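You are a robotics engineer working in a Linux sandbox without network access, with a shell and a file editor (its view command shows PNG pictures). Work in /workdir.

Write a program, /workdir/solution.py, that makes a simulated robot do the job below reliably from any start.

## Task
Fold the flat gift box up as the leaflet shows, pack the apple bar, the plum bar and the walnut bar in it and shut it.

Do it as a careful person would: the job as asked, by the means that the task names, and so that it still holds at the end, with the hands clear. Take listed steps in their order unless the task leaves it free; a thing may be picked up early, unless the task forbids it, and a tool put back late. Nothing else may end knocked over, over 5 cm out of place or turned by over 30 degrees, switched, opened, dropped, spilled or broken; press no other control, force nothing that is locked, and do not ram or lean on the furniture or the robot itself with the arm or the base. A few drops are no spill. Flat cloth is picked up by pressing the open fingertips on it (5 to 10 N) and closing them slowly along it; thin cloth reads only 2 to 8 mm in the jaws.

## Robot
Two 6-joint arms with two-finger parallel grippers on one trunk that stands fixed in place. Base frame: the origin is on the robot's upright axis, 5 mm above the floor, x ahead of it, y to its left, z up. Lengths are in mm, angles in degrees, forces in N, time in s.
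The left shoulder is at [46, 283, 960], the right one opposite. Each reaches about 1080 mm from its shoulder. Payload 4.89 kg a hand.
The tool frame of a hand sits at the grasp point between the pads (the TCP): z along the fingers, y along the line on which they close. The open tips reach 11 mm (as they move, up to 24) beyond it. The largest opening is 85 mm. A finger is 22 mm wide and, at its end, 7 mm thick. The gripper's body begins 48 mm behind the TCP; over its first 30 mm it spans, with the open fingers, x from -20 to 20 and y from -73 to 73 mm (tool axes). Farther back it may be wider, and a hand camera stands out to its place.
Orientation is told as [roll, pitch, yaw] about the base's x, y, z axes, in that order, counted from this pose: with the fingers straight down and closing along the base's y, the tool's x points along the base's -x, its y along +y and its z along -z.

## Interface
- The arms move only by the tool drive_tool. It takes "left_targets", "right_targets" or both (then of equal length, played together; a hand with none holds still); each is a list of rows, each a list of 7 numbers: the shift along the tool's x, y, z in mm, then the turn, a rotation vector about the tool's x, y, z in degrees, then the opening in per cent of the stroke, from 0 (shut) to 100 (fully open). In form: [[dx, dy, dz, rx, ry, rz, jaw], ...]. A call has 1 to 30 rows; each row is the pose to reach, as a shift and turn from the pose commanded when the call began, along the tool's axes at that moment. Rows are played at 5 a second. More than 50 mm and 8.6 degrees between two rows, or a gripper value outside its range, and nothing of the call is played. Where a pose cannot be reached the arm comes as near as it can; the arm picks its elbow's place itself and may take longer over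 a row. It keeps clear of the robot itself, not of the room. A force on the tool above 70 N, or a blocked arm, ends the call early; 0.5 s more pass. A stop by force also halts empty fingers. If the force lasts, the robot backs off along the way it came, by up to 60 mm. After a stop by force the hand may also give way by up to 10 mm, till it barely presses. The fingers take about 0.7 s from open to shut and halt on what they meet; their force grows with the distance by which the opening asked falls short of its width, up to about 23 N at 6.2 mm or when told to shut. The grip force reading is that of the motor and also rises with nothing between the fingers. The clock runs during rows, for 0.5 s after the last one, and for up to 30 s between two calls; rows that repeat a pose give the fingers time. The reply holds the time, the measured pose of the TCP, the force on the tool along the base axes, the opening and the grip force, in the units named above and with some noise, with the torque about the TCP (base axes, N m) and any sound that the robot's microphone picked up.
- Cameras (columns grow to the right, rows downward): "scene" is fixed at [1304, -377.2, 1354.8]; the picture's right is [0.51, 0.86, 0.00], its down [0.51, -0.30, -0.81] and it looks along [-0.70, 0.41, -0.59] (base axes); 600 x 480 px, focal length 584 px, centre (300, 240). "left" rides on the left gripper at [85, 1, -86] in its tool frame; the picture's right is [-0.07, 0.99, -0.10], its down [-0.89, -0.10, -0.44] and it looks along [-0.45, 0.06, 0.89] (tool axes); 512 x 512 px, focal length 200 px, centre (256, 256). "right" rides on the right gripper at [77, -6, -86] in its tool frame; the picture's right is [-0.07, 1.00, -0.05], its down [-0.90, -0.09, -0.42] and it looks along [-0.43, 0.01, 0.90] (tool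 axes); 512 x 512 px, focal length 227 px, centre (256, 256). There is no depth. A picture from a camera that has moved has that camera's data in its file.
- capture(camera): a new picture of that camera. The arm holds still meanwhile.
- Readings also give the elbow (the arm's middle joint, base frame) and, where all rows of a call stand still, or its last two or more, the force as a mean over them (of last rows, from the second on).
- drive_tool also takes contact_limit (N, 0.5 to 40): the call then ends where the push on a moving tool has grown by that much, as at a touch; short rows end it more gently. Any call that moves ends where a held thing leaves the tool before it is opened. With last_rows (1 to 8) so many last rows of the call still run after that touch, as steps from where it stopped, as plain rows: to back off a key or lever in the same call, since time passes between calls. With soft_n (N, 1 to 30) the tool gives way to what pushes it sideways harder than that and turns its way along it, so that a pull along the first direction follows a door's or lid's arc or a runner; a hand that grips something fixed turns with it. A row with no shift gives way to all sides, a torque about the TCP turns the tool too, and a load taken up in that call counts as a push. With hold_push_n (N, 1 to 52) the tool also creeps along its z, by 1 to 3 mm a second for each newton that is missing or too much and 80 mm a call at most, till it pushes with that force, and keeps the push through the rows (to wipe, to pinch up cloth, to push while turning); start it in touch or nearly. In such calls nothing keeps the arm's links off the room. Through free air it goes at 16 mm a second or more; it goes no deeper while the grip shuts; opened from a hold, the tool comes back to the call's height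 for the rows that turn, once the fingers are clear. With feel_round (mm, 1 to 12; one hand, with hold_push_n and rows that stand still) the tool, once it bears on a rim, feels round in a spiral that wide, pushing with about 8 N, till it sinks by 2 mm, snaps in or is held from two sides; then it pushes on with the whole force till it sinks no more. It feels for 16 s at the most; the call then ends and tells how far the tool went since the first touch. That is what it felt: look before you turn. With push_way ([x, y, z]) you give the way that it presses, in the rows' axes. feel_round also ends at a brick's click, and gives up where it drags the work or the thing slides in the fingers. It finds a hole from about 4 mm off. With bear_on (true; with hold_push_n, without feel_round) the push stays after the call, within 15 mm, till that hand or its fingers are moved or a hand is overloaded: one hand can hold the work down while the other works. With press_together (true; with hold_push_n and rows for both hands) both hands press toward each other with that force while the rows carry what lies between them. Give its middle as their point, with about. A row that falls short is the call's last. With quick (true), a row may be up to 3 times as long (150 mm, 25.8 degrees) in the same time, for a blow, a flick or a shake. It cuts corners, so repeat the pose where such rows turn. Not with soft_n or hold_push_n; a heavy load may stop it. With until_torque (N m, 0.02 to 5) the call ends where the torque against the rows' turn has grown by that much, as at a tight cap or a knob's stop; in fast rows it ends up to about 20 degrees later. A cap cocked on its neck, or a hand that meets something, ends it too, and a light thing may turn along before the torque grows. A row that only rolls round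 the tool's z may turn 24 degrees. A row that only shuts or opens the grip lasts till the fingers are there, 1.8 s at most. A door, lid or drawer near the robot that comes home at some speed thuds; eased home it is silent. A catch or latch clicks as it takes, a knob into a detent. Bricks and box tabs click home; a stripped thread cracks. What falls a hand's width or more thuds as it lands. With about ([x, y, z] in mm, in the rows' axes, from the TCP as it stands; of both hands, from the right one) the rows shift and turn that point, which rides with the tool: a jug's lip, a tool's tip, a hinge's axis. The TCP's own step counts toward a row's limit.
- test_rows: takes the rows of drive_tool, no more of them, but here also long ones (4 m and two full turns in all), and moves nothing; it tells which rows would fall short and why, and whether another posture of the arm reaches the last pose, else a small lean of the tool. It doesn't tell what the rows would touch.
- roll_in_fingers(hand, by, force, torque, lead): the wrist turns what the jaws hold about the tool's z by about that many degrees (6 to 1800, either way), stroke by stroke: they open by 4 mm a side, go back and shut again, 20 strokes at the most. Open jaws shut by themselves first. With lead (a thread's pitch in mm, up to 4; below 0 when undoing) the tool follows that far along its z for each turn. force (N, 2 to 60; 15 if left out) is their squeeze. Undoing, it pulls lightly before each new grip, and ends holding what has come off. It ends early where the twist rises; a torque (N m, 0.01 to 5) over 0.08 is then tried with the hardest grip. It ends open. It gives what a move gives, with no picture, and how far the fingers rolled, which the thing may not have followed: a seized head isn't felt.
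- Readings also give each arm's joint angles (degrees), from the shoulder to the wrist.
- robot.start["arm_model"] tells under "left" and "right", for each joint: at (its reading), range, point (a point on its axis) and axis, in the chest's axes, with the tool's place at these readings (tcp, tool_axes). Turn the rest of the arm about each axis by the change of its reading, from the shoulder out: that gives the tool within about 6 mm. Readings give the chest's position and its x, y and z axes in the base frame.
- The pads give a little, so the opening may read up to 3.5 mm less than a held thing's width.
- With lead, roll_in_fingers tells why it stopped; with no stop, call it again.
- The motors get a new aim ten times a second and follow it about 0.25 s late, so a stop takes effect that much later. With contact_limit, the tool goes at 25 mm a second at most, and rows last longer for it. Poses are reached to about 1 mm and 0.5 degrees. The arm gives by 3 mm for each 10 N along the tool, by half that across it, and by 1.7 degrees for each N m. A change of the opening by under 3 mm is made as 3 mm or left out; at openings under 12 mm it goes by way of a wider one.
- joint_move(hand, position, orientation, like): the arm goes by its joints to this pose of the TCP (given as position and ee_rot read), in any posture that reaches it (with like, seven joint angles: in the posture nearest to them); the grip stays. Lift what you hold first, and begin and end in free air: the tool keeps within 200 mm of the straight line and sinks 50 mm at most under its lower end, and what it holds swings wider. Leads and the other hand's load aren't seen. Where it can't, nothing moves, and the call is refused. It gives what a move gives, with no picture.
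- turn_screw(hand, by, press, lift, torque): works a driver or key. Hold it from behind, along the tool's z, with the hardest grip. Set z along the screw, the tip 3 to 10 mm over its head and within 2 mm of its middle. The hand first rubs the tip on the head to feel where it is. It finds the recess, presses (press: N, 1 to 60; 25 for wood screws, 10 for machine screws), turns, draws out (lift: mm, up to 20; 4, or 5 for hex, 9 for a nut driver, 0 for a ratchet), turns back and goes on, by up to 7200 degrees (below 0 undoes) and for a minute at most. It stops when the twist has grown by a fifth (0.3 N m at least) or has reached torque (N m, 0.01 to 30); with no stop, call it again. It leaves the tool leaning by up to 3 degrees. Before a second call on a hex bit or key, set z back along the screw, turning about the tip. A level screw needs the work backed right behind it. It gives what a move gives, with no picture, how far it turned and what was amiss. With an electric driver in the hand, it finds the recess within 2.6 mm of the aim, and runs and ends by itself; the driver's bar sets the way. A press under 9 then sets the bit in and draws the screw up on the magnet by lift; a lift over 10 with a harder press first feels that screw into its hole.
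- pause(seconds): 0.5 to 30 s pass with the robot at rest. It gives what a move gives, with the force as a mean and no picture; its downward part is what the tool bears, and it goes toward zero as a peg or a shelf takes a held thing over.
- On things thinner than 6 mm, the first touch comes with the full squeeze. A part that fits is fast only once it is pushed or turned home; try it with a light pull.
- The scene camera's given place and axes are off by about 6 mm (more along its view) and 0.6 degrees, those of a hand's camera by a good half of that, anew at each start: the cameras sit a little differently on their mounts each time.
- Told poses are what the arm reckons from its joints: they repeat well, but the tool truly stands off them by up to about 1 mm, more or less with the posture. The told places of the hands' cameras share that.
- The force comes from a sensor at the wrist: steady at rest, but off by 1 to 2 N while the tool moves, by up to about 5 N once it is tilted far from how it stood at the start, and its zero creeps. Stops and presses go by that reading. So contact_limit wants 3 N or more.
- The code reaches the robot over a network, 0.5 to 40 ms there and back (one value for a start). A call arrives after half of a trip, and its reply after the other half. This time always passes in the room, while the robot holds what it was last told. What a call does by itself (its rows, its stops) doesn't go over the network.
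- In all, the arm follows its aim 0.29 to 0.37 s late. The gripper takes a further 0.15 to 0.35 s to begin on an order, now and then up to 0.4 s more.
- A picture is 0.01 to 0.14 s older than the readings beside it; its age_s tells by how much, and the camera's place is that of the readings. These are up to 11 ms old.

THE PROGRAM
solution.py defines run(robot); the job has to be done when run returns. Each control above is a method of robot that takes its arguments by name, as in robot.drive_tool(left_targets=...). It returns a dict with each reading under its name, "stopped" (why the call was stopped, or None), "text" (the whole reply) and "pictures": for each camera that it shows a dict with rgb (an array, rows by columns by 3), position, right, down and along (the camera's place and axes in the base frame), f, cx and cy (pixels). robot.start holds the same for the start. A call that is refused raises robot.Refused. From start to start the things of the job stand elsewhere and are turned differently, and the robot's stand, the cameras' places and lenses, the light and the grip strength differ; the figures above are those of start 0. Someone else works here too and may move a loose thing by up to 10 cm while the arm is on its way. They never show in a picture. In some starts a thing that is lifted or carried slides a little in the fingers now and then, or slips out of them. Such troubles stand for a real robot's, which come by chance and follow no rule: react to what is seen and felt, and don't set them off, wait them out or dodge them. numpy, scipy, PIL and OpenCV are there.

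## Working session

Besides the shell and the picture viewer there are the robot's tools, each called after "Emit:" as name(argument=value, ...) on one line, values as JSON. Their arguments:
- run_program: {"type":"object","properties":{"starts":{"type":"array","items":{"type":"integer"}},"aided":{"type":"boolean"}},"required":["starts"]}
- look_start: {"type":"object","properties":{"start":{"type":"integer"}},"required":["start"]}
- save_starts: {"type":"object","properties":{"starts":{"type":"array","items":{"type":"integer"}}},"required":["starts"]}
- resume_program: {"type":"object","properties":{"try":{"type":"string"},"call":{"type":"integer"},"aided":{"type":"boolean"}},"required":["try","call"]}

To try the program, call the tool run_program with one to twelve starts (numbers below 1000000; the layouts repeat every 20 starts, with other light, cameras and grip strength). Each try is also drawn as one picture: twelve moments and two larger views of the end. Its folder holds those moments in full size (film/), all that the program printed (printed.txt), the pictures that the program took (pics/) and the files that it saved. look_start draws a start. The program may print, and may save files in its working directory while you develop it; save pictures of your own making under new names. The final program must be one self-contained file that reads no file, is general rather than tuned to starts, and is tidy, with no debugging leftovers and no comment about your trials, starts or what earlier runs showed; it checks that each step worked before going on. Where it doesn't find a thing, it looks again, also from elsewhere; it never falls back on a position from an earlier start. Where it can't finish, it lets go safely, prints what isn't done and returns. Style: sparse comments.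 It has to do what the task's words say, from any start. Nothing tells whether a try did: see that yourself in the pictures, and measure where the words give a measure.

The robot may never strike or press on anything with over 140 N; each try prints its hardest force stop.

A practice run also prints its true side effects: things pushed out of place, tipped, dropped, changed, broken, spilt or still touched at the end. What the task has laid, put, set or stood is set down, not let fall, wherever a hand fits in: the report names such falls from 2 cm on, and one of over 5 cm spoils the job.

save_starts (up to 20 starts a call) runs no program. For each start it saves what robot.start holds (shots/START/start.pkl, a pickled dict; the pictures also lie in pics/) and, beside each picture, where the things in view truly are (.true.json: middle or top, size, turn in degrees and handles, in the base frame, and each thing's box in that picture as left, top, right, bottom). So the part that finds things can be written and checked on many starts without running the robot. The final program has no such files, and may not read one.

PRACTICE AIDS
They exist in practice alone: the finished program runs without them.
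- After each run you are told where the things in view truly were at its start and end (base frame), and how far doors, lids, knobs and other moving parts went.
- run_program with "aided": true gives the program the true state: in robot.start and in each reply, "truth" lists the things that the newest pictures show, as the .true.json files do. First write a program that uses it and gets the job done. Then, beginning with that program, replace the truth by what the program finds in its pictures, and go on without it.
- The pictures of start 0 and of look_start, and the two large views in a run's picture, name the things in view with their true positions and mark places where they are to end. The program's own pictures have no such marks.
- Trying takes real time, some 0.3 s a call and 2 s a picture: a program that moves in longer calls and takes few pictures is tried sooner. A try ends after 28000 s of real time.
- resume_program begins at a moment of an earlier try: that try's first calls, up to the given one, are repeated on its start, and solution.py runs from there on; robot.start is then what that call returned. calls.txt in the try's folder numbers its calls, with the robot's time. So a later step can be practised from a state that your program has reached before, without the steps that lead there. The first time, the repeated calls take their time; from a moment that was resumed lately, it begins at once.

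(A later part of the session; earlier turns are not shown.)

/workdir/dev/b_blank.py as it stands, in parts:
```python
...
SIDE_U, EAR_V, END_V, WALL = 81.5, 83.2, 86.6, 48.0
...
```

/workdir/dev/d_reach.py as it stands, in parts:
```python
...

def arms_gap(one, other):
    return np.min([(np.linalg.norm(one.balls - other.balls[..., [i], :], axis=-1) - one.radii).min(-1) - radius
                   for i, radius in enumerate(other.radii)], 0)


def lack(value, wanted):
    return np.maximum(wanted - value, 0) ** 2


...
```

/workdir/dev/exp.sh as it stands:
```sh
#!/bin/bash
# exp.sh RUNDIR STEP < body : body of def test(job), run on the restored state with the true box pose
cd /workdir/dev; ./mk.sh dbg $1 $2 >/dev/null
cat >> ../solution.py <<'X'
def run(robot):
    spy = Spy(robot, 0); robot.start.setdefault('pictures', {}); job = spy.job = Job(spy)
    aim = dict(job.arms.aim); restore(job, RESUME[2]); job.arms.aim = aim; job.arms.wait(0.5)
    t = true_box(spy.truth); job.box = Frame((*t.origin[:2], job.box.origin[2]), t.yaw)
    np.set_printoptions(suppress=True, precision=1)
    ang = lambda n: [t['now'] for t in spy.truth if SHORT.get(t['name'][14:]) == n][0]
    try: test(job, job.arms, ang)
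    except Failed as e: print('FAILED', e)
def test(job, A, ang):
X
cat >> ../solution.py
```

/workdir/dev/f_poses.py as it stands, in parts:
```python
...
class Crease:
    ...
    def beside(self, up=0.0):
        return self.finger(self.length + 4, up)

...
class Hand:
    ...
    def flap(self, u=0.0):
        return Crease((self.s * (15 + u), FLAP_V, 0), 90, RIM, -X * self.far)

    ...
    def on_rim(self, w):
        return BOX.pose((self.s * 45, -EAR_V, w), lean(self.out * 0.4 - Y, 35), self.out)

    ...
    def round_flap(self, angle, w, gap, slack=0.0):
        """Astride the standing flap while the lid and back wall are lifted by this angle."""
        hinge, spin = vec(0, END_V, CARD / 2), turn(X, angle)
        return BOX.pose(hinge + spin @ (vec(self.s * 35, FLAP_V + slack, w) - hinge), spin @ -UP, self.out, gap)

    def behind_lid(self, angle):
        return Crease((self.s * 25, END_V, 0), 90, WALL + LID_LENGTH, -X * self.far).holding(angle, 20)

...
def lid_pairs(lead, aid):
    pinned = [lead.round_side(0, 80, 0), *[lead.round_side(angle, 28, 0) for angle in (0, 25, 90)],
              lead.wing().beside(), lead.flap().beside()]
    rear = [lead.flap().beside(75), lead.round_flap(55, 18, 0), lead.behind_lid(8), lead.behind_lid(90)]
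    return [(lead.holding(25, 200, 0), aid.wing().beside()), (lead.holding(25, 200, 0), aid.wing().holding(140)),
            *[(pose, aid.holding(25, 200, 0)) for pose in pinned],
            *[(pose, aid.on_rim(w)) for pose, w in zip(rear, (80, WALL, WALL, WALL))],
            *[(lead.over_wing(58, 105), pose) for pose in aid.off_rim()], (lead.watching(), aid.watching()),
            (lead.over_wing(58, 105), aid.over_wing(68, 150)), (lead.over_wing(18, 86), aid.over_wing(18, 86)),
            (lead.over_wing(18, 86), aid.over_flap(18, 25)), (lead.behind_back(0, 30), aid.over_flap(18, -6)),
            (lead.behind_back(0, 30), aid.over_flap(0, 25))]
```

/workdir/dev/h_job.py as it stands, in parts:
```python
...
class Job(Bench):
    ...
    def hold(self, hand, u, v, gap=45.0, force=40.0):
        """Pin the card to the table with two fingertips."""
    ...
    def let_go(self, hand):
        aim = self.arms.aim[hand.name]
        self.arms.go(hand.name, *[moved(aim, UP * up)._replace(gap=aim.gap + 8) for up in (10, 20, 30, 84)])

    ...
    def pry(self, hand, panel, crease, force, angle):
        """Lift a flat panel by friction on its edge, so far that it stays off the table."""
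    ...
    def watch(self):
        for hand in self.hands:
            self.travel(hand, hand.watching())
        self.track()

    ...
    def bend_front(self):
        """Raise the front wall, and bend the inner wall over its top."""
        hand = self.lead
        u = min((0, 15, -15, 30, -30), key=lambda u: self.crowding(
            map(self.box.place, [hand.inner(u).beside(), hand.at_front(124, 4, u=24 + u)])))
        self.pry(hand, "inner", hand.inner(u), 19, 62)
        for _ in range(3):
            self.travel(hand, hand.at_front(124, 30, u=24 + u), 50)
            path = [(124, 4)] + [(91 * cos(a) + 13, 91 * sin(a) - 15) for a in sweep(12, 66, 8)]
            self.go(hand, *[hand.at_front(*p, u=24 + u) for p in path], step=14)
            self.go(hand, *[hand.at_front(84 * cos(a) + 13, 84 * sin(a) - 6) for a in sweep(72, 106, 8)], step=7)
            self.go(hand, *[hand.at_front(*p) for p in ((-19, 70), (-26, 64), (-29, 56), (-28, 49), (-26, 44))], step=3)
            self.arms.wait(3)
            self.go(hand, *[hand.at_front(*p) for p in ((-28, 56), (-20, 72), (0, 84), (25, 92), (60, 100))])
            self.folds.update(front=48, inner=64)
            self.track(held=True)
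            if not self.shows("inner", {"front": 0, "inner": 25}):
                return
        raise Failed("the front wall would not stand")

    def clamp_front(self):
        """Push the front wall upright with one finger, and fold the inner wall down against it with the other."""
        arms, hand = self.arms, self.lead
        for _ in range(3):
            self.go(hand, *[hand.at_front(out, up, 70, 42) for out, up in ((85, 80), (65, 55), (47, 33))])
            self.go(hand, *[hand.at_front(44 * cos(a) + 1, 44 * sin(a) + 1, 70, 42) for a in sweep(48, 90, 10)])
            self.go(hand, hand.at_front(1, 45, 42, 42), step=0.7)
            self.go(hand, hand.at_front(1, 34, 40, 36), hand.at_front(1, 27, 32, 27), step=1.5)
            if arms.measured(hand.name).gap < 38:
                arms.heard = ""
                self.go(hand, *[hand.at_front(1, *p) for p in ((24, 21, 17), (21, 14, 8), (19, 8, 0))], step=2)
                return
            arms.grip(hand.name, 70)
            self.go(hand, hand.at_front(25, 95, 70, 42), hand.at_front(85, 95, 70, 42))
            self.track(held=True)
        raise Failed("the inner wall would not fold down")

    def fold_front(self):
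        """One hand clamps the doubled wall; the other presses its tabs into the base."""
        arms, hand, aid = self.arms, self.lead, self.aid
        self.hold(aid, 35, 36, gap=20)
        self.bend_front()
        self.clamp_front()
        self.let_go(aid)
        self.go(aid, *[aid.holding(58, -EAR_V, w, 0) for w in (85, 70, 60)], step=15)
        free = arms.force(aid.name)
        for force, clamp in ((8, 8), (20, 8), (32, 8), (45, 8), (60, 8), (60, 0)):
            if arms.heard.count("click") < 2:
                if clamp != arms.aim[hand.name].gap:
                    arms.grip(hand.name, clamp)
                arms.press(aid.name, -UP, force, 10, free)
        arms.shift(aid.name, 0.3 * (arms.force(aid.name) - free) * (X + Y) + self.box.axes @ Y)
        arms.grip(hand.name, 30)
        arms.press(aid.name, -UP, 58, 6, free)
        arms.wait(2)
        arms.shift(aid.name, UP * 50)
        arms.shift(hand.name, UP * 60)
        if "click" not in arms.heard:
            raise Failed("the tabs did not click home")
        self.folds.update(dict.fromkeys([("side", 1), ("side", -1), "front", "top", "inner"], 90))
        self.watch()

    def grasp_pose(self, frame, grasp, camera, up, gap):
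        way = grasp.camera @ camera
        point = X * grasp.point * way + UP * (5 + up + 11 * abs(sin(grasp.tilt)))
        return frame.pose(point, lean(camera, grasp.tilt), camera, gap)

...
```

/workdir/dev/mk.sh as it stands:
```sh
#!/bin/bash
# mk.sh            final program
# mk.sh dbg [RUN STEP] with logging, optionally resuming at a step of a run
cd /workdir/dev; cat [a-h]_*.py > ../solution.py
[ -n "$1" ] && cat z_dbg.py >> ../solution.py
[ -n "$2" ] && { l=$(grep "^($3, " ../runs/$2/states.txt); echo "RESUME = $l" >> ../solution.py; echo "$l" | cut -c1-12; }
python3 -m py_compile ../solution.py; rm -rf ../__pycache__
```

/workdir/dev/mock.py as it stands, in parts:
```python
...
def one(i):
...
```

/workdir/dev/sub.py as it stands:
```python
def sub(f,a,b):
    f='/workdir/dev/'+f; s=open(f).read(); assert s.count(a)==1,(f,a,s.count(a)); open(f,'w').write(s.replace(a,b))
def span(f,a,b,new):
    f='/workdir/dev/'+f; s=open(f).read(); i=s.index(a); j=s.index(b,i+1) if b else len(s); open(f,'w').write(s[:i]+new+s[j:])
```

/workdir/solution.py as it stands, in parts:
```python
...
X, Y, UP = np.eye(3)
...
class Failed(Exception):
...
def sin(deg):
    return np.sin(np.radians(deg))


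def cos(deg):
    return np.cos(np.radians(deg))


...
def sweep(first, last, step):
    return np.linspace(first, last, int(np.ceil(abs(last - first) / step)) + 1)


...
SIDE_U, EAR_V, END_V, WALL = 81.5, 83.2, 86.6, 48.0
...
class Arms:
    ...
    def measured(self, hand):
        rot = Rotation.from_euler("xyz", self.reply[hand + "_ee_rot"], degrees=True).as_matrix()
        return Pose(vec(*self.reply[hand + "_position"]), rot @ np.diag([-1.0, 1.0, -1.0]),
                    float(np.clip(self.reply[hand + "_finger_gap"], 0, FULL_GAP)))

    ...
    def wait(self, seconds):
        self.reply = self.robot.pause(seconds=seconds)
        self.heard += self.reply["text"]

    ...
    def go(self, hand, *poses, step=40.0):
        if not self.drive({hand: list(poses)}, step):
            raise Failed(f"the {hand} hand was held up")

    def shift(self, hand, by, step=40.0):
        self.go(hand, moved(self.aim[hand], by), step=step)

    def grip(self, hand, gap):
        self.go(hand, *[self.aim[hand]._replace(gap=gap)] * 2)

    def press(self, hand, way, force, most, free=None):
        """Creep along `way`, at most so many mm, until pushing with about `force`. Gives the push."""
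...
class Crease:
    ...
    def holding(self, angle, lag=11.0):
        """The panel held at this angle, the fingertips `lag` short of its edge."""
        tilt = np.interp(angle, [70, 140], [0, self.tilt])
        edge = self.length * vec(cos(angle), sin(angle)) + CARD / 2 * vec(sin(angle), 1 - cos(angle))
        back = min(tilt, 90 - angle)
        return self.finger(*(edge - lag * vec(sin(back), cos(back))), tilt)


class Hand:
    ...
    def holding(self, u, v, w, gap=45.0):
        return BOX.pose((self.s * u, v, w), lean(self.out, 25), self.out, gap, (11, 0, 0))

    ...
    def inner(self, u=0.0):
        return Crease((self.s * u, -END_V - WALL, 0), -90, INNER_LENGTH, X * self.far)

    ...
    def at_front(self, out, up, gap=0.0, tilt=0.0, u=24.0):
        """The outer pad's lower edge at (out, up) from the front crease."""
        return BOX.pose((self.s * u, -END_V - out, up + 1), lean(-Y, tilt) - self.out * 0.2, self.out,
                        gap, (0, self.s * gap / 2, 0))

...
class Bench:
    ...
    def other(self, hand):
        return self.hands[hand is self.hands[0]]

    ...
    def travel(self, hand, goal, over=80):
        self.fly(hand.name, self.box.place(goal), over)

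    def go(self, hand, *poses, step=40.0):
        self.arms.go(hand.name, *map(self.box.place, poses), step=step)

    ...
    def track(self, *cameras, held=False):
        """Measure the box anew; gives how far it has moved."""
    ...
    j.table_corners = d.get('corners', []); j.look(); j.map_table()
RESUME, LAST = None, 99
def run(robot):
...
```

```bash
cd /workdir && for s in 28 35 18; do dev/st 045_start$s 3 60 200 | grep -v 'agreement\|track\| hold ' | sed '/STEP 4/,$d' | head -42; done; cat dev/prys.py; ls runs | tail -12; cat runs/046*/log.txt | cut -c1-200 | tail -30
```

```text
STEP 3 135 locking the front wall
145 pry 236s l(0,-202,39) F(-0,0,0) |
146 approach 236s l(-0,-202,1) F(-0,-0,0) |
147 approach 238s l(0,-202,0) F(-1,-0,5) |
148 pry 240s l(0,-196,0) F(-2,-17,5) | B(0,2,1,0d)
149 pry 245s l(0,-165,44) F(-3,-6,7) | B(0,4,1,-1d) IW=59 WT=10
150 pry 246s l(-0,-210,52) F(-0,-0,-0) | IW=28 WT=0
154 bend_front 250s l(-24,-210,30) F(-0,-0,0) | B(1,0,1,-1d)
155 bend_front 253s l(-23,-137,69) F(-1,-2,0) | IW=51 WT=10 FW=37
156 bend_front 256s l(-23,-76,76) F(-0,-1,3) | IW=52 FW=80
157 bend_front 260s l(-24,-60,47) F(-0,-0,5) | IW=106 WT=14 LFE=90 FW=90
158 bend_front 264s l(-24,-60,47) F(0,0,5) r(26,35,5) F(1,-0,36) g22 | IW=109 WT=12
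159 bend_front 266s l(-23,-145,100) F(-0,-0,0) | IW=60 WT=2 FW=51 LFE=88
   shows inner 0/312
163 clamp_front 269s l(-23,-107,57) F(1,3,-2) g70 |
164 clamp_front 270s l(-23,-62,69) F(1,0,-2) g70 | LFE=90 FW=90 RFE=90
165 clamp_front 278s l(-23,-72,59) F(1,0,-2) g41 | IW=63
166 clamp_front 281s l(-22,-72,37) F(0,0,2) g33 | WT=9 IW=109
167 clamp_front 284s l(-23,-81,25) F(-1,2,10) g13 | WT=40 IW=128
168 let_go 286s r(26,32,75) F(0,0,0) g28 | WT=46 IW=126
169 fold_front 288s r(47,-83,64) F(0,0,0) | WT=51 IW=123
170 fold_front 289s r(47,-83,61) F(1,0,0) | WT=52
171 fold_front 290s r(47,-83,58) F(0,0,0) | WT=54 IW=122
172 fold_front 291s r(47,-83,58) F(0,0,5) | WT=55
173 fold_front 292s r(47,-83,57) F(0,-0,8) | WT=56 IW=121
174 fold_front 294s r(47,-81,55) F(0,-0,14) | WT=74 IW=106
175 fold_front 295s r(47,-81,55) F(-0,-0,18) | WT=79 IW=101
176 fold_front 296s r(48,-81,54) F(-0,-3,32) | WT=82 IW=99 heard: click, click
177 fold_front 297s r(48,-81,54) F(-1,-3,32) |
178 fold_front 298s l(-23,-83,20) F(-0,0,-0) g30 | WT=85 IW=96
179 fold_front 299s r(47,-81,54) F(0,-3,45) | WT=94 IW=87
180 fold_front 302s l(-23,-83,20) F(-0,0,0) g30 r(47,-81,54) F(0,-3,46) |
181 fold_front 303s r(47,-84,87) F(0,0,-0) | WT=92
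182 fold_front 305s l(-23,-83,80) F(-0,-0,-0) g30 |
183 watch 307s l(-134,-0,94) F(0,-0,-0) |
184 watch 309s r(135,-0,95) F(-0,-0,0) |
STEP 3 153 locking the front wall
163 pry 252s l(0,-201,39) F(-0,-0,0) |
164 approach 253s l(0,-202,1) F(-0,0,0) |
165 approach 255s l(0,-201,0) F(-1,1,5) |
166 pry 257s l(0,-195,0) F(-0,-15,3) | B(-1,3,2,-1d) p(-54,357,9,-180d)
167 pry 262s l(-0,-166,44) F(-2,-6,6) | IW=56 WT=12
168 pry 263s l(0,-209,51) F(-0,0,-0) | IW=26 WT=1
172 bend_front 267s l(-24,-210,30) F(0,0,-0) | B(-1,1,2,-0d)
173 bend_front 270s l(-24,-137,69) F(1,-2,-1) | p(-56,356,9,-179d) IW=49 WT=12 FW=36
174 bend_front 273s l(-23,-76,77) F(0,-1,2) | RS=90 LFE=89 FW=79 RFE=89 LS=90
175 bend_front 277s l(-23,-59,47) F(-0,-0,5) | IW=103 WT=16 LFE=90 FW=90 RFE=90
176 bend_front 280s l(-23,-59,47) F(0,-0,4) r(24,35,7) F(-0,-3,37) g21 | IW=105
177 bend_front 282s l(-23,-147,101) F(0,-0,-0) | IW=58 WT=5 FW=51 LFE=88 RFE=87
   shows inner 0/505
181 clamp_front 284s l(-24,-107,57) F(0,-1,1) g70 |
182 clamp_front 286s l(-23,-62,69) F(0,-3,0) g70 | LFE=90 FW=89 RFE=90
183 clamp_front 293s l(-23,-72,59) F(-1,-2,0) g41 | FW=90
184 clamp_front 297s l(-23,-73,37) F(0,-0,4) g32 | WT=13 IW=105 stopped in row 14 (left hand): the held thing left the tool
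185 clamp_front 298s l(-23,-73,36) F(0,-0,4) g32 r(25,35,7) F(-2,-2,41) g21 | IW=108
186 clamp_front 301s l(-24,-81,26) F(-4,2,14) g11 | WT=48 IW=125
187 let_go 302s r(24,31,75) F(0,-1,0) g28 | WT=55 IW=122
188 fold_front 306s r(48,-83,63) F(0,-0,0) | WT=59 IW=120
189 fold_front 307s r(48,-83,60) F(0,-0,1) |
190 fold_front 308s r(48,-83,58) F(0,-0,3) |
191 fold_front 309s r(48,-83,58) F(0,-1,6) | WT=60
192 fold_front 309s r(48,-83,58) F(-0,-2,9) | IW=119
193 fold_front 310s r(48,-82,57) F(-2,-1,17) | WT=69 IW=111
194 fold_front 312s r(48,-81,55) F(-3,-3,29) | WT=80 IW=101 heard: click, click
195 fold_front 312s r(48,-81,55) F(-0,-3,28) |
196 fold_front 314s l(-24,-83,19) F(0,0,-0) g30 | WT=81 IW=99
197 fold_front 315s r(48,-81,54) F(-0,-5,44) | WT=92 IW=88
198 fold_front 318s l(-24,-83,20) F(0,0,-0) g30 r(48,-81,54) F(0,-5,42) |
199 fold_front 319s r(47,-83,89) F(0,-0,0) | WT=92
200 fold_front 321s l(-24,-84,79) F(0,0,-0) g30 |
201 watch 323s l(-135,-0,93) F(0,0,0) |
202 watch 325s r(135,0,94) F(-0,-0,0) |
STEP 3 133 locking the front wall
143 pry 225s l(0,-202,40) F(0,0,0) |
144 approach 226s l(0,-202,1) F(0,-0,0) |
145 approach 227s l(0,-201,0) F(-1,0,6) |
146 pry 229s l(0,-195,0) F(-1,-15,6) | B(-0,3,2,0d)
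147 pry 234s l(-0,-165,44) F(-0,-6,7) | B(0,5,2,0d) IW=55 WT=13
148 pry 235s l(0,-209,52) F(0,0,-0) | IW=25 WT=3
152 bend_front 239s l(-23,-210,30) F(0,-0,0) | B(-0,2,2,-0d)
153 bend_front 242s l(-23,-136,68) F(1,-2,-1) | IW=48 RS=91 WT=12 FW=36
154 bend_front 245s l(-23,-76,76) F(-0,-1,2) | LFE=89 FW=80 RFE=89
155 bend_front 249s l(-23,-59,47) F(0,0,5) | IW=104 WT=17 LFE=90 FW=90
156 bend_front 252s l(-23,-59,47) F(1,0,5) r(23,35,7) F(1,-1,37) g22 |
157 bend_front 254s l(-24,-146,100) F(1,0,0) | IW=59 WT=6 FW=50 RFE=88 LFE=87
   shows inner 0/281
161 clamp_front 257s l(-23,-107,57) F(0,-0,-0) g70 |
162 clamp_front 258s l(-23,-62,69) F(1,-1,-1) g71 | LFE=89 FW=87 RFE=90
163 clamp_front 265s l(-24,-75,60) F(-1,-4,-0) g54 | IW=84 WT=-9 FW=77
164 clamp_front 269s l(-24,-73,36) F(0,-1,0) g33 | WT=7 IW=113 FW=86 LS=89 stopped in row 14 (left hand): the held thing left the tool
165 clamp_front 271s l(-24,-74,35) F(1,-0,2) g32 r(24,35,7) F(0,1,39) g22 | IW=117 FW=83
166 clamp_front 274s l(-23,-79,26) F(1,7,12) g12 | WT=45 IW=127 FW=91
167 let_go 276s r(24,31,74) F(-0,0,0) g28 | WT=53 IW=123 LS=90
168 fold_front 278s r(47,-83,63) F(-0,-0,0) | WT=58 IW=120
169 fold_front 279s r(48,-83,60) F(-0,0,0) | B(-1,0,3,-0d)
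170 fold_front 280s r(48,-83,58) F(-0,-0,4) | WT=59
171 fold_front 281s r(48,-83,58) F(-0,-0,6) | WT=60 IW=120
172 fold_front 282s r(48,-83,57) F(-0,-1,9) |
173 fold_front 283s r(47,-83,57) F(-0,-3,17) | WT=64 IW=115
174 fold_front 284s r(48,-82,55) F(0,-4,29) | WT=79 IW=101 heard: click, click
175 fold_front 285s r(47,-82,55) F(0,-4,29) |
176 fold_front 287s l(-24,-83,20) F(1,-0,0) g30 |
177 fold_front 288s r(47,-82,55) F(1,-5,45) | WT=89 IW=92
178 fold_front 291s l(-24,-83,20) F(1,-0,0) g30 r(47,-82,55) F(1,-6,45) |
179 fold_front 292s r(48,-83,89) F(-0,-0,0) | FW=89
180 fold_front 293s l(-24,-84,80) F(0,-0,-0) g30 |
181 watch 296s l(-134,-0,94) F(0,-0,0) |
182 watch 298s r(134,-0,94) F(-0,0,0) |
import re,sys,glob
for d in sorted(sum([glob.glob(f'/workdir/runs/{a}*') for a in sys.argv[1:]],[])):
    L=[l for l in open(d+'/log.txt') if re.match(r'\d+ (pry|butt|attempt) ',l)]; out=[]; prev=None
    for l in L:
        m=re.search(r' ([lr])\(([^)]*)\) F\(([^)]*)\)',l); p=eval(m[2]); F=eval(m[3])
        if prev and prev[0][2]<4 and 15<p[2]<48:
            q,G=prev; k='S' if abs(q[1])<60 else 'I' if q[1]<0 else 'W' if q[1]<300 else 'F'
            h=max(abs(G[0]),abs(G[1])); ok=sum(x*x for x in F)>6
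            out.append(f"{k}{m[1]}{h:.0f}/{G[2]:.0f}"+('+' if ok else 'X'))
        prev=p,F
    print(d[14:],' '.join(out))
042_start23
043_start33
044_start33
045_start18
045_start22
045_start23
045_start25
045_start28
045_start30
045_start31
045_start35
046_start31
1 run cap left | B(1,8,2,0d) WT=96 LFE=90 IW=64 FW=89 RBE=93 RS=90 RFE=90 LS=90 LBE=93
2 run cap right |
3 run cap scene |
4 run 264s l(-23.1,-72.8,31.1) F(1.4,9.9,19.3) g17 r(27.4,40.3,6.7) F(1.8,2.7,40.2) g22 |
5 run 265s l(-25.7,-77.4,19.3) F(-1.2,1.6,0.9) g26 | B(0,0,2,0d) IW=58
6 run 266s l(-25.3,-82.0,21.1) F(1.0,11.6,0.8) g18 | B(1,-2,2,0d) WT=85 IW=79
7 run 268s l(-25.4,-84.1,21.9) F(0.5,8.2,-2.6) g14 | WT=73 IW=99
8 run 269s l(-25.3,-85.3,22.0) F(1.5,8.3,-7.4) g11 | WT=70 IW=107
9 run 270s l(-25.4,-86.3,23.1) F(2.2,5.9,-8.4) g9 | IW=110 FW=90
10 run 271s l(-25.9,-86.4,27.0) F(0.1,5.8,-8.3) g10 |
```

```bash
cd /workdir && tail -12 solution.py | cut -c1-200; grep -h 'clamp_front' runs/0[34]*/log.txt | awk '{print}' | grep -o 'l(.*\|r(.*' | grep -B0 -E '\((-?[0-9.]+),-(7[6-9]|8[0-9])[.0-9]*,(2[0-9]|3[0-3])[.0-9]*\)' | cut -c1-110 | tail -50
```

```text
    ang = lambda n: [t['now'] for t in spy.truth if SHORT.get(t['name'][14:]) == n][0]
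    try: test(job, job.arms, ang)
    except Failed as e: print('FAILED', e)
def test(job, A, ang):
    hand, aid = job.lead, job.aid
    A.aim[hand.name] = job.box.place(hand.at_front(1, 19, 8, 0))
    job.go(hand, *[hand.at_front(1, 19, 26, 0)]*3)
    job.go(hand, *[hand.at_front(1, 19, 8, 0)]*3)
    job.go(hand, *[hand.at_front(1, 22, 8, 0)]*3)
    job.go(hand, *[hand.at_front(1, 25, 8, 0)]*3)
    job.go(hand, *[hand.at_front(1, 28, 8, 0)]*3)
    job.go(hand, *[hand.at_front(1, 31, 8, 0)]*3)
--
l(-24.2,-80.5,26.7) F(1.7,6.0,11.3) g12 | WT=44 IW=127 FW=91
--
l(-24.0,-80.9,27.0) F(-0.6,0.8,14.4) g12 | WT=44 IW=127 FW=91
--
l(-23.2,-80.9,26.7) F(-0.8,3.9,14.7) g12 | WT=45 IW=127
--
r(-24.2,-82.2,26.1) F(-0.8,7.4,14.3) g11 | WT=49 IW=125
--
l(-24.2,-82.0,28.0) F(-2.4,3.1,13.2) g12 | WT=44 IW=127 FW=91
--
r(23.7,-82.3,25.6) F(1.0,4.8,11.1) g11 | WT=51 IW=124
--
l(-23.5,-80.9,26.8) F(0.2,2.9,13.5) g12 | WT=44 IW=126 RS=89
--
r(-23.8,-81.4,25.6) F(-1.3,8.3,12.4) g9 | WT=56 IW=122 FW=91
--
l(-24.2,-81.5,25.7) F(2.5,2.5,14.1) g12 | WT=47 IW=125 LS=89
--
r(-24.4,-82.1,27.1) F(-2.3,7.1,17.9) g12 | WT=44 LFE=90 IW=128
--
l(-23.4,-81.1,25.6) F(-0.2,3.6,11.4) g11 | WT=47 IW=127 RFE=90
--
l(-23.4,-80.7,26.6) F(-0.1,3.4,11.1) g14 | WT=38 IW=130
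--
l(-23.7,-80.5,27.4) F(-3.4,3.4,12.7) g12 | WT=43 IW=127 FW=91
--
l(-23.6,-79.9,25.9) F(-1.0,2.9,11.5) g12 | WT=44 IW=127 FW=91 stops so far: 1, the hardest at 70 N
--
l(-24.3,-79.2,26.5) F(-0.1,4.0,11.8) g15 | WT=32 IW=132
--
r(23.7,-81.1,24.5) F(0.6,7.0,10.6) g11 | WT=50 IW=124 FW=91
--
l(-23.5,-80.1,27.7) F(0.9,6.5,13.0) g13 | WT=40 IW=129
--
l(-23.7,-79.6,26.2) F(1.8,7.0,12.2) g12 | WT=45 IW=127 FW=91
--
r(-24.1,-80.8,26.3) F(-1.8,11.6,15.0) g10 | WT=54 IW=123 FW=91
--
l(-24.3,-80.5,26.1) F(2.9,5.6,16.9) g13 | WT=40 IW=128
--
l(-23.3,-80.7,26.3) F(-0.9,2.6,10.7) g12 | WT=42 IW=128
--
l(-23.2,-81.0,25.0) F(-1.1,2.6,10.4) g13 | WT=40 IW=128
--
r(23.8,-81.9,25.9) F(-2.2,2.9,13.5) g11 | WT=50 IW=124
--
l(-23.9,-78.3,31.1) F(1.4,9.8,19.1) g17 | WT=96 IW=64 LS=90
--
l(-24.1,-81.4,26.0) F(-4.8,2.8,14.7) g11 | WT=48 IW=125
```

```bash
cd /workdir/dev && python3 - <<'E'
from sub import *
span('h_job.py','    def clamp_front(self):','    def grasp_pose(', '''    def clamp_front(self):
        """Push the front wall upright with one finger, and fold the inner wall down against it with the other."""
        arms, hand = self.arms, self.lead
        for _ in range(3):
            self.go(hand, *[hand.at_front(out, up, 70, 42) for out, up in ((85, 80), (65, 55), (47, 33))])
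            self.go(hand, *[hand.at_front(44 * cos(a) + 1, 44 * sin(a) + 1, 70, 42) for a in sweep(48, 90, 10)])
            self.go(hand, hand.at_front(1, 45, 42, 42), step=0.7)
            self.go(hand, hand.at_front(1, 34, 40, 36), hand.at_front(1, 27, 32, 27), step=1.5)
            if arms.measured(hand.name).gap < 38:
                arms.heard = ""
                self.go(hand, *[hand.at_front(1, *p) for p in ((24, 21, 17), (21, 14, 8), (19, 8, 0))], step=2)
                return
            arms.grip(hand.name, 70)
            self.go(hand, hand.at_front(25, 95, 70, 42), hand.at_front(85, 95, 70, 42))
            self.track(held=True)
        raise Failed("the inner wall would not fold down")

    def ease_tabs(self, thickest):
        """Tabs that catch on the base keep the doubled wall thick: pinch it lower down and draw them up."""
        hand = self.lead
        for _ in range(3):
            if self.arms.measured(hand.name).gap > thickest:
                self.go(hand, *[hand.at_front(1, 19, 26)] * 5, *[hand.at_front(1, 19, 8)] * 5)
                self.go(hand, hand.at_front(1, 27, 8), step=0.6)

    def lock_tabs(self):
        """One hand clamps the doubled wall; the other presses its tabs into the base."""
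        arms, hand, aid = self.arms, self.lead, self.aid
        self.let_go(aid)
        self.go(aid, *[aid.holding(58, -EAR_V, w, 0) for w in (85, 70, 60)], step=15)
        free = arms.force(aid.name)
        for force, clamp in ((8, 8), (20, 8), (32, 8), (45, 8), (60, 8), (60, 0)):
            if arms.heard.count("click") < 2:
                if clamp != arms.aim[hand.name].gap:
                    arms.grip(hand.name, clamp)
                arms.press(aid.name, -UP, force, 10, free)
        arms.shift(aid.name, 0.3 * (arms.force(aid.name) - free) * (X + Y) + self.box.axes @ Y)
        arms.grip(hand.name, 30)
        arms.press(aid.name, -UP, 58, 6, free)
        arms.wait(2)
        locked = "click" in arms.heard
        if not locked:
            arms.grip(hand.name, 75)
        arms.shift(aid.name, UP * 50)
        arms.shift(hand.name, UP * (60 if locked else 85))
        return locked

    def fold_front(self):
        self.hold(self.aid, 35, 36, gap=20)
        self.bend_front()
        for thickest in (15, 11, 11):
            self.clamp_front()
            self.ease_tabs(thickest)
            if self.lock_tabs():
                self.folds.update(dict.fromkeys([("side", 1), ("side", -1), "front", "top", "inner"], 90))
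                return self.watch()
            self.hold(self.aid, 35, 36, gap=20)
            self.travel(self.lead, self.lead.at_front(85, 80, 70, 42), 100)
        raise Failed("the tabs did not click home")

''')
sub('h_job.py','self.pry(hand, "inner", hand.inner(u), 19, 62)','self.pry(hand, "inner", hand.inner(u), 21, 62)')
E
rm -rf __pycache__; ./mk.sh dbg 045_start31 3; sed -i 's/^RESUME, LAST = None, 99/RESUME, LAST = None, 3/' ../solution.py; sed -i 's/hand.inner(u), 21, 62/hand.inner(u), 19, 62/' ../solution.py
```

```text
(3, 134, {'b
```

Emit:
resume_program(try="045_start31", call=134, aided=true)

```text
start 31: the program ran to its end; ended at 299 s after 63 calls; force stops 0; side effects: none; picture: runs/047_start31/film.png
truly, at the start (base frame, mm): flat gift box middle [548.0, -312.0, 738.0], turned -100.0 degrees; apple bar middle [699.0, -55.0, 745.0], turned -141.0 degrees; flat gift box inside top [549.0, -313.0, 740.0], turned -100.0 degrees; plum bar middle [512.0, -19.0, 745.0], turned 166.0 degrees; walnut bar middle [909.0, -127.0, 745.0], turned 55.0 degrees; leaflet middle [672.0, 117.0, 869.0], turned -8.0 degrees; flat gift box right back ear middle [639.0, -435.0, 738.0], turned to 0.0 degrees (shut 90.0, open 0.0); flat gift box right lid wing middle [748.0, -444.0, 738.0], turned to 0.0 degrees (shut 90.0, open 0.0); flat gift box back wall middle [657.0, -331.0, 738.0], turned to -0.0 degrees (shut 90.0, open 0.0); flat gift box lid middle [761.0, -349.0, 738.0], turned to 0.0 degrees (shut 90.0, open 0.0); flat gift box right side middle [530.0, -417.0, 738.0], turned to 0.0 degrees (shut 90.0, open 0.0); flat gift box lid flap middle [860.0, -366.0, 738.0], turned to 0.0 degrees (shut 90.0, open 0.0); flat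 gift box left back ear middle [674.0, -227.0, 738.0], turned to 0.0 degrees (shut 90.0, open 0.0); flat gift box left lid wing middle [780.0, -255.0, 738.0], turned to 0.0 degrees (shut 90.0, open 0.0); flat gift box left side middle [566.0, -208.0, 738.0], turned to 0.0 degrees (shut 90.0, open 0.0); flat gift box left front ear middle [455.0, -189.0, 738.0], turned to -0.0 degrees (shut 90.0, open 0.0)
truly, at the end (base frame, mm): flat gift box middle [553.0, -314.0, 738.0], turned -100.0 degrees; apple bar middle [699.0, -55.0, 745.0], turned -141.0 degrees; flat gift box inside top [554.0, -315.0, 740.0], turned -100.0 degrees; plum bar middle [512.0, -19.0, 745.0], turned 166.0 degrees; walnut bar middle [909.0, -127.0, 745.0], turned 55.0 degrees; flat gift box wall top middle [470.0, -300.0, 787.0], turned to 86.7 degrees (shut 90.0, open 0.0); flat gift box right side middle [539.0, -395.0, 762.0], turned to 90.2 degrees (shut 90.0, open 0.0); flat gift box inner wall middle [474.0, -301.0, 763.0], turned to 92.4 degrees (shut 90.0, open 0.0); flat gift box front wall middle [467.0, -300.0, 762.0], turned to 89.4 degrees (shut 90.0, open 0.0); flat gift box right back ear middle [626.0, -382.0, 762.0], turned to 87.9 degrees (shut 90.0, open 0.0); flat gift box left side middle [566.0, -234.0, 762.0], turned to 90.2 degrees (shut 90.0, open 0.0); flat gift box left back ear middle [643.0, -275.0, 762.0], turned to 92.7 degrees (shut 90.0, open 0.0); flat gift box back wall middle [662.0, -333.0, 738.0], turned to -0.0 degrees (shut 90.0, open 0.0)
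truly, parts that move: flat gift box right back ear turns from 90 (shut) to 0 (open) degrees: 0 at the start, -59.4 to 162.5 on the way, 87.9 at the end; flat gift box right lid wing turns from 90 (shut) to 0 (open) degrees: 0 at the start, 0 to 0 on the way, 0 at the end; flat gift box back wall turns from 90 (shut) to 0 (open) degrees: -0 at the start, -0.1 to -0 on the way, -0 at the end; flat gift box lid turns from 90 (shut) to 0 (open) degrees: 0 at the start, 0 to 0.1 on the way, 0 at the end; flat gift box right side turns from 90 (shut) to 0 (open) degrees: 0 at the start, 0 to 154.9 on the way, 90.2 at the end; flat gift box lid flap turns from 90 (shut) to 0 (open) degrees: 0 at the start, 0 to 0 on the way, 0 at the end; flat gift box left back ear turns from 90 (shut) to 0 (open) degrees: 0 at the start, -54.4 to 160.6 on the way, 92.7 at the end; flat gift box left lid wing turns from 90 (shut) to 0 (open) degrees: 0 at the start, 0 to 0 on the way, 0 at the end
```

```bash
cd /workdir && dev/st 047_start31 3 90 200 | grep -v 'agreement\|track\| hold '
```

```text
STEP 3 137 locking the front wall
147 pry 214s l(0,-201,40) F(0,-0,-0) |
148 approach 215s l(0,-201,1) F(-0,0,0) |
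149 approach 217s l(0,-201,0) F(-1,1,5) |
150 pry 219s l(0,-195,0) F(-4,-15,4) | B(-0,4,2,0d)
151 pry 224s l(0,-165,45) F(-1,-6,5) | IW=53 WT=16
152 pry 225s l(0,-209,52) F(-0,-0,0) | IW=24 WT=4
156 bend_front 228s l(-23,-210,31) F(-0,-0,0) |
157 bend_front 231s l(-23,-137,69) F(0,-2,-0) | IW=46 WT=15 FW=35
158 bend_front 234s l(-23,-75,77) F(-1,-1,3) | IW=48 RS=89 LFE=89 FW=78 RFE=89 LS=89
159 bend_front 238s l(-23,-59,48) F(-0,0,6) | IW=101 WT=17 FW=90
160 bend_front 242s l(-23,-59,48) F(-0,0,5) r(25,36,7) F(0,-1,39) g21 | IW=103
161 bend_front 243s l(-24,-146,101) F(0,-0,0) | IW=57 WT=7 FW=50 RFE=87 LFE=86
   shows inner 0/282
165 clamp_front 246s l(-23,-107,57) F(-1,-1,1) g71 |
166 clamp_front 248s l(-23,-62,70) F(-0,-4,1) g71 | LFE=89 FW=86 RFE=89
167 clamp_front 254s l(-23,-71,60) F(-0,-2,0) g41 | FW=88
168 clamp_front 258s l(-23,-72,37) F(0,-1,2) g31 | WT=14 IW=104 stopped in row 14 (left hand): the held thing left the tool
169 clamp_front 259s l(-23,-74,36) F(0,-1,3) g31 r(26,36,6) F(1,1,41) g22 | IW=109 FW=87 RBE=88
170 clamp_front 262s l(-23,-78,27) F(1,8,12) g12 | WT=43 IW=127 FW=91 LS=90
171 let_go 263s r(25,32,75) F(2,1,0) g28 | WT=49 IW=124
172 lock_tabs 266s r(47,-83,63) F(1,0,0) | B(-0,2,2,0d) WT=56 IW=121
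173 lock_tabs 267s r(47,-83,60) F(1,0,1) | WT=57
174 lock_tabs 268s r(47,-83,58) F(0,0,3) | WT=58 IW=120
175 lock_tabs 268s r(47,-83,57) F(0,0,5) | WT=59
176 lock_tabs 269s r(47,-83,57) F(0,-0,9) | WT=60 IW=119
177 lock_tabs 270s r(47,-83,56) F(0,-0,19) | WT=69 IW=111
178 lock_tabs 271s r(47,-82,55) F(-0,-1,30) | WT=80 IW=100 heard: click, click
179 lock_tabs 272s r(47,-82,55) F(-0,-2,32) |
180 lock_tabs 274s l(-24,-82,21) F(0,-0,0) g30 |
181 lock_tabs 275s r(47,-81,55) F(-1,-4,45) | WT=87 IW=94
182 lock_tabs 278s l(-24,-82,21) F(-0,-0,0) g30 r(47,-81,55) F(-1,-4,46) | WT=88 IW=92
183 lock_tabs 279s r(47,-83,90) F(2,1,0) | WT=87 FW=89
184 lock_tabs 280s l(-23,-84,80) F(-0,-0,-0) g30 |
185 watch 283s l(-134,-0,94) F(0,-0,-0) |
186 watch 285s r(134,-0,94) F(0,0,1) |
DONE
END LS=90 RS=89 LBE=93 LFE=89 RBE=88 RFE=89 IW=92 WT=87 FW=89
```

```bash
cd /workdir/dev && ./exp.sh 045_start31 3 <<'E'
    hand, aid = job.lead, job.aid
    job.folds.update(front=48, inner=64)
    lg = job.let_go
    def let_go(h):
        lg(h); A.wait(0.5); A.aim[h.name] = A.measured(h.name)
    job.let_go = let_go
    self = job
    for thickest in (99, 15, 11):
        self.clamp_front()
        self.ease_tabs(thickest)
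        if self.lock_tabs():
            self.folds.update(dict.fromkeys([("side", 1), ("side", -1), "front", "top", "inner"], 90))
            return self.watch()
        self.hold(self.aid, 35, 36, gap=20)
        self.travel(self.lead, self.lead.at_front(85, 80, 70, 42), 100)
E
```

```text
(no output)
```

Emit:
resume_program(try="045_start31", call=159, aided=true)

```text
start 31: the program ran to its end; ended at 343 s after 64 calls; force stops 0; side effects: none; picture: runs/048_start31/film.png
truly, at the start (base frame, mm): flat gift box middle [548.0, -312.0, 738.0], turned -100.0 degrees; apple bar middle [699.0, -55.0, 745.0], turned -141.0 degrees; flat gift box inside top [549.0, -313.0, 740.0], turned -100.0 degrees; plum bar middle [512.0, -19.0, 745.0], turned 166.0 degrees; walnut bar middle [909.0, -127.0, 745.0], turned 55.0 degrees; leaflet middle [672.0, 117.0, 869.0], turned -8.0 degrees; flat gift box right back ear middle [639.0, -435.0, 738.0], turned to 0.0 degrees (shut 90.0, open 0.0); flat gift box right lid wing middle [748.0, -444.0, 738.0], turned to 0.0 degrees (shut 90.0, open 0.0); flat gift box back wall middle [657.0, -331.0, 738.0], turned to -0.0 degrees (shut 90.0, open 0.0); flat gift box lid middle [761.0, -349.0, 738.0], turned to 0.0 degrees (shut 90.0, open 0.0); flat gift box right side middle [530.0, -417.0, 738.0], turned to 0.0 degrees (shut 90.0, open 0.0); flat gift box lid flap middle [860.0, -366.0, 738.0], turned to 0.0 degrees (shut 90.0, open 0.0); flat gift box left back ear middle [674.0, -227.0, 738.0], turned to 0.0 degrees (shut 90.0, open 0.0); flat gift box left lid wing middle [780.0, -255.0, 738.0], turned to 0.0 degrees (shut 90.0, open 0.0); flat gift box left side middle [566.0, -208.0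, 738.0], turned to 0.0 degrees (shut 90.0, open 0.0); flat gift box left front ear middle [455.0, -189.0, 738.0], turned to -0.0 degrees (shut 90.0, open 0.0)
truly, at the end (base frame, mm): flat gift box middle [555.0, -317.0, 738.0], turned -100.0 degrees; apple bar middle [699.0, -55.0, 745.0], turned -141.0 degrees; flat gift box inside top [557.0, -317.0, 740.0], turned -100.0 degrees; plum bar middle [512.0, -19.0, 745.0], turned 166.0 degrees; walnut bar middle [909.0, -127.0, 745.0], turned 55.0 degrees; flat gift box left side middle [569.0, -236.0, 762.0], turned to 89.9 degrees (shut 90.0, open 0.0); flat gift box right side middle [541.0, -397.0, 762.0], turned to 90.1 degrees (shut 90.0, open 0.0); flat gift box left back ear middle [645.0, -277.0, 762.0], turned to 92.6 degrees (shut 90.0, open 0.0); flat gift box right back ear middle [628.0, -385.0, 762.0], turned to 89.9 degrees (shut 90.0, open 0.0); flat gift box wall top middle [473.0, -302.0, 786.0], turned to 93.3 degrees (shut 90.0, open 0.0); flat gift box inner wall middle [477.0, -303.0, 762.0], turned to 85.8 degrees (shut 90.0, open 0.0); flat gift box front wall middle [470.0, -302.0, 762.0], turned to 89.4 degrees (shut 90.0, open 0.0); flat gift box back wall middle [664.0, -336.0, 738.0], turned to -0.0 degrees (shut 90.0, open 0.0); flat gift box left lid wing middle [788.0, -260.0, 738.0], turned to 0.0 degrees (shut 90.0, open 0.0); flat gift box right lid wing middle [755.0, -449.0, 738.0], turned to 0.1 degrees (shut 90.0, open 0.0); flat gift box lid middle [768.0, -354.0, 738.0], turned to 0.0 degrees (shut 90.0, open 0.0)
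truly, parts that move: flat gift box right back ear turns from 90 (shut) to 0 (open) degrees: 0 at the start, 0 to 93 on the way, 89.9 at the end; flat gift box right lid wing turns from 90 (shut) to 0 (open) degrees: 0 at the start, 0 to 0.1 on the way, 0.1 at the end; flat gift box back wall turns from 90 (shut) to 0 (open) degrees: -0 at the start, -0 to 0.6 on the way, -0 at the end; flat gift box lid turns from 90 (shut) to 0 (open) degrees: 0 at the start, 0 to 0 on the way, 0 at the end; flat gift box right side turns from 90 (shut) to 0 (open) degrees: 0 at the start, 0 to 91 on the way, 90.1 at the end; flat gift box lid flap turns from 90 (shut) to 0 (open) degrees: 0 at the start, 0 to 0 on the way, 0 at the end; flat gift box left back ear turns from 90 (shut) to 0 (open) degrees: 0 at the start, 0 to 92.7 on the way, 92.6 at the end; flat gift box left lid wing turns from 90 (shut) to 0 (open) degrees: 0 at the start, 0 to 0 on the way, 0 at the end
```

```bash
cd /workdir && grep -v ' cap [a-z]* |*$' runs/048_start31/log.txt | sed 's/; the commanded pose is now the measured one//; s/\.[0-9]\([,)]\)/\1/g' | cut -c1-170
```

```text
1 run cap left | B(1,8,2,0d) RBE=93 RS=89 IW=23 WT=39 LBE=93 RFE=86 FW=48 LFE=86 LS=89
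4 run 246s l(-22,-141,101) F(-0,-0,-0) r(27,39,6) F(2,0,39) g23 |
5 clamp_front 248s l(-24,-107,58) F(-1,-1,1) g71 | B(0,0,2,0d)
6 clamp_front 250s l(-24,-62,70) F(-0,-3,0) g71 | LFE=90 FW=89 RFE=90
7 clamp_front 255s l(-24,-72,61) F(-0,-2,2) g44 |
8 clamp_front 259s l(-23,-72,38) F(-0,-2,4) g33 | WT=73 IW=36 FW=90 stopped in row 14 (left hand): the held thing left the tool
9 clamp_front 260s l(-24,-73,36) F(-1,-1,4) g33 r(26,32,7) F(1,1,8) g23 | WT=76 IW=37
10 clamp_front 262s l(-23,-79,29) F(-1,3,18) g17 | WT=98 IW=60 FW=89 LS=90
11 let_go 264s r(26,30,89) F(1,0,0) g31 |
12 lock_tabs 265s l(-23,-79,29) F(-1,2,18) g17 r(26,30,89) F(2,0,0) g31 |
13 lock_tabs 268s r(47,-82,64) F(1,1,1) |
14 lock_tabs 268s r(47,-83,61) F(1,0,1) |
15 lock_tabs 269s r(47,-82,59) F(1,1,1) | IW=61
16 lock_tabs 270s r(47,-82,55) F(1,1,1) |
17 lock_tabs 271s r(47,-82,55) F(1,1,5) | WT=97
18 lock_tabs 272s r(47,-82,54) F(0,-1,22) | IW=62
19 lock_tabs 273s r(47,-82,54) F(-0,-3,31) |
20 lock_tabs 274s r(47,-82,54) F(-2,-6,47) |
21 lock_tabs 275s r(47,-82,54) F(-3,-8,62) |
22 lock_tabs 276s l(-23,-80,29) F(0,5,16) g17 |
23 lock_tabs 277s r(47,-82,54) F(0,-5,60) |
24 lock_tabs 279s l(-24,-79,30) F(-0,1,0) g30 | LFE=90 IW=45 RFE=90
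25 lock_tabs 281s l(-24,-79,30) F(-0,1,0) g30 r(47,-81,54) F(-1,-1,60) |
26 lock_tabs 283s l(-25,-80,38) F(-0,-0,-0) g75 | IW=35 FW=90
27 lock_tabs 284s r(46,-85,84) F(1,0,0) | LFE=87 WT=57 FW=52 RFE=88
28 lock_tabs 286s l(-26,-84,113) F(-0,0,-0) g75 |
29 hold 288s l(-135,35,94) F(0,-0,0) |
30 hold 290s r(24,36,79) F(1,0,0) g20 |
   agreement 0.90
   track 1.5 err(-0'8,2'2,0'7,0'1)
33 hold 292s r(24,36,10) F(1,0,1) g20 | B(-1,2,2,0d)
34 hold 294s r(24,36,7) F(0,-4,31) g21 |
35 hold 294s r(24,37,7) F(-0,-5,41) g22 |
   agreement 0.87
   track 0.8 err(-0'9,1'7,0'7,0'1)
38 test 298s l(-24,-146,104) F(-1,-0,1) g71 |
39 clamp_front 300s l(-24,-108,57) F(-1,-0,1) g71 |
40 clamp_front 302s l(-24,-63,70) F(-0,-3,1) g71 | LFE=89 FW=86 RFE=89
41 clamp_front 308s l(-23,-73,60) F(-2,-2,1) g44 |
42 clamp_front 311s l(-23,-74,36) F(-0,-1,2) g31 | WT=78 IW=42
43 clamp_front 313s l(-24,-78,30) F(-1,10,17) g17 | WT=94 IW=66 FW=89
44 ease_tabs 317s l(-24,-80,20) F(1,11,0) g13 | WT=71 IW=103
45 ease_tabs 320s l(-25,-82,23) F(-0,8,-8) g9 | IW=110 FW=90
46 let_go 322s r(24,35,76) F(1,0,0) g28 | B(1,-0,5,0d,tilt1) IW=108 RBE=90
47 lock_tabs 323s l(-23,-83,27) F(-0,0,-0) g10 r(24,35,76) F(2,1,0) g28 |
48 lock_tabs 326s r(48,-82,65) F(2,1,1) | WT=72
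49 lock_tabs 326s r(48,-82,61) F(1,1,0) |
50 lock_tabs 327s r(48,-82,58) F(2,0,2) | WT=76 IW=104
51 lock_tabs 328s r(48,-82,57) F(1,0,4) | WT=78 IW=102
52 lock_tabs 329s r(48,-82,57) F(1,1,6) |
53 lock_tabs 330s r(48,-81,56) F(-0,-0,21) | WT=80 IW=100 heard: click, click
54 lock_tabs 331s r(48,-81,56) F(2,-1,21) |
55 lock_tabs 333s l(-24,-84,26) F(-0,0,0) g30 | B(1,-0,2,0d) WT=82 IW=97
56 lock_tabs 334s r(47,-80,54) F(-1,-3,37) | WT=94 IW=86
57 lock_tabs 336s l(-24,-84,27) F(0,0,0) g30 r(47,-80,54) F(-0,-3,37) |
58 lock_tabs 337s r(47,-82,93) F(1,1,0) |
59 lock_tabs 338s l(-23,-83,88) F(-0,0,-0) g30 |
60 watch 341s l(-134,-0,94) F(0,-0,0) |
61 watch 343s r(135,0,95) F(0,-0,0) |
   agreement 0.89
   track 2.0 err(0'2,1'5,0'7,0'2)
```

```bash
cd /workdir/dev && python3 - <<'E'
from sub import *
span('d_reach.py','def arms_gap(','def lack(','''def arms_gap(one, other):
    """The room between two arms, less a margin round their thick links."""
    radii = one.radii + 25 * (one.radii > 60)
    return np.min([(np.linalg.norm(one.balls - other.balls[..., [i], :], axis=-1) - radii).min(-1) - radius
                   for i, radius in enumerate(radii)], 0)


''')
sub('f_poses.py','''    rear = [lead.flap().beside(75), lead.round_flap(55, 18, 0), lead.behind_lid(8), lead.behind_lid(90)]
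''','''    rear = [lead.round_flap(55, 18, 0), *map(lead.behind_lid, (8, 35, 60, 90))]
''')
sub('f_poses.py','''            *[(pose, aid.on_rim(w)) for pose, w in zip(rear, (80, WALL, WALL, WALL))],
''','''            (lead.flap().beside(75), aid.on_rim(80)), *[(pose, aid.on_rim(WALL)) for pose in rear],
''')
E
rm -rf __pycache__; nproc; time OMP_NUM_THREADS=1 python3 mock.py
```

```text
2
0 0s (0 0 0 l) 5s (-60 0 -20 r) tray43 swept43 wing131 r0/0 l0/0 r0/0 
1 0s (0 0 0 l) 7s (-120 -20 10 l) tray121 swept12 wing22 r0/0 l-12/0 r0/0 
2 0s (-40 -20 0 r) 0s (0 0 0 r) 4s (-20 40 0 l) tray49 swept47 wing68 r0/0 r0/0 r0/0 raise_lid:A=-16 tuck_wings:lL=9
3 0s (0 0 0 l) 4s (0 0 30 r) tray60 swept14 wing66 l0/0 r0/0 l0/0 
4 0s (-40 0 0 l) 0s (0 0 0 l) 5s (-120 40 -10 r) tray47 swept27 wing29 r0/0 r-24/-12 r0/0 
5 0s (160 -20 0 r) 0s (0 0 0 r) 7s (-140 60 -20 r) tray72 swept15 wing24 r0/0 r0/0 r0/0 bend_ears:lL=11
6 0s (-20 20 0 r) 0s (0 0 0 r) 5s (-60 40 0 l) tray98 swept88 wing75 r12/0 l0/0 r0/0 
7 0s (0 0 0 r) 5s (-40 -20 10 r) tray128 swept96 wing73 r0/0 l0/0 r0/0 
8 0s (200 0 0 l) 0s (0 0 0 l) 5s (-100 40 0 r) tray49 swept32 wing24 r0/0 r0/0 r0/0 bend_ears:lL=7 attempt:lL=18 tuck_wings:lL=8
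9 0s (0 0 0 l) 5s (-120 0 -10 r) tray58 swept13 wing70 r0/0 r0/0 r12/12 
10 0s (0 0 0 r) 5s (-140 20 -40 r) tray81 swept18 wing66 r-12/0 r0/0 r0/0 
11 0s (0 20 0 l) 0s (0 0 0 l) 5s (-80 60 -10 r) tray110 swept69 wing85 r0/0 r0/0 r-12/0 survey:lL=3 fold_back:rR=3 pry:rR=3 approach:lL=17 attempt:lL=14 fold_up:lL=16 tuck_wings:lL=15
12 0s (-60 0 0 l) 0s (0 0 0 l) 4s (-40 20 10 r) tray69 swept28 wing33 r0/0 r0/0 r0/0 attempt:lL=17 tuck_wings:lL=17
13 0s (0 0 0 r) 4s (0 0 30 r) tray87 swept65 wing77 r0/0 r0/0 r0/0 
14 0s (0 0 0 l) 4s (-100 40 0 r) tray61 swept61 wing64 r0/0 r0/0 r0/0 survey:lL=12
15 0s (160 -40 0 l) 0s (0 0 0 l) 5s (0 0 0 l) tray145 swept-16 wing47 r0/0 r0/0 r0/0 survey:lL=0
16 0s (0 0 0 l) 5s (-120 0 -10 r) tray95 swept83 wing80 r0/0 r0/0 l12/0 
17 0s (0 0 0 l) 5s (-80 0 0 r) tray93 swept93 wing104 r0/0 r12/0 r0/0 
18 0s (0 -20 0 l) 0s (0 0 0 l) 5s (-40 20 0 r) tray65 swept65 wing43 r0/0 r0/0 r0/0 survey:lL=-13
19 0s (0 0 0 r) 5s (-100 -40 20 l) tray100 swept74 wing78 r0/0 r0/0 l-24/12 survey:lL=17
real	2m45.093s
user	4m53.508s
sys	0m8.115s
```

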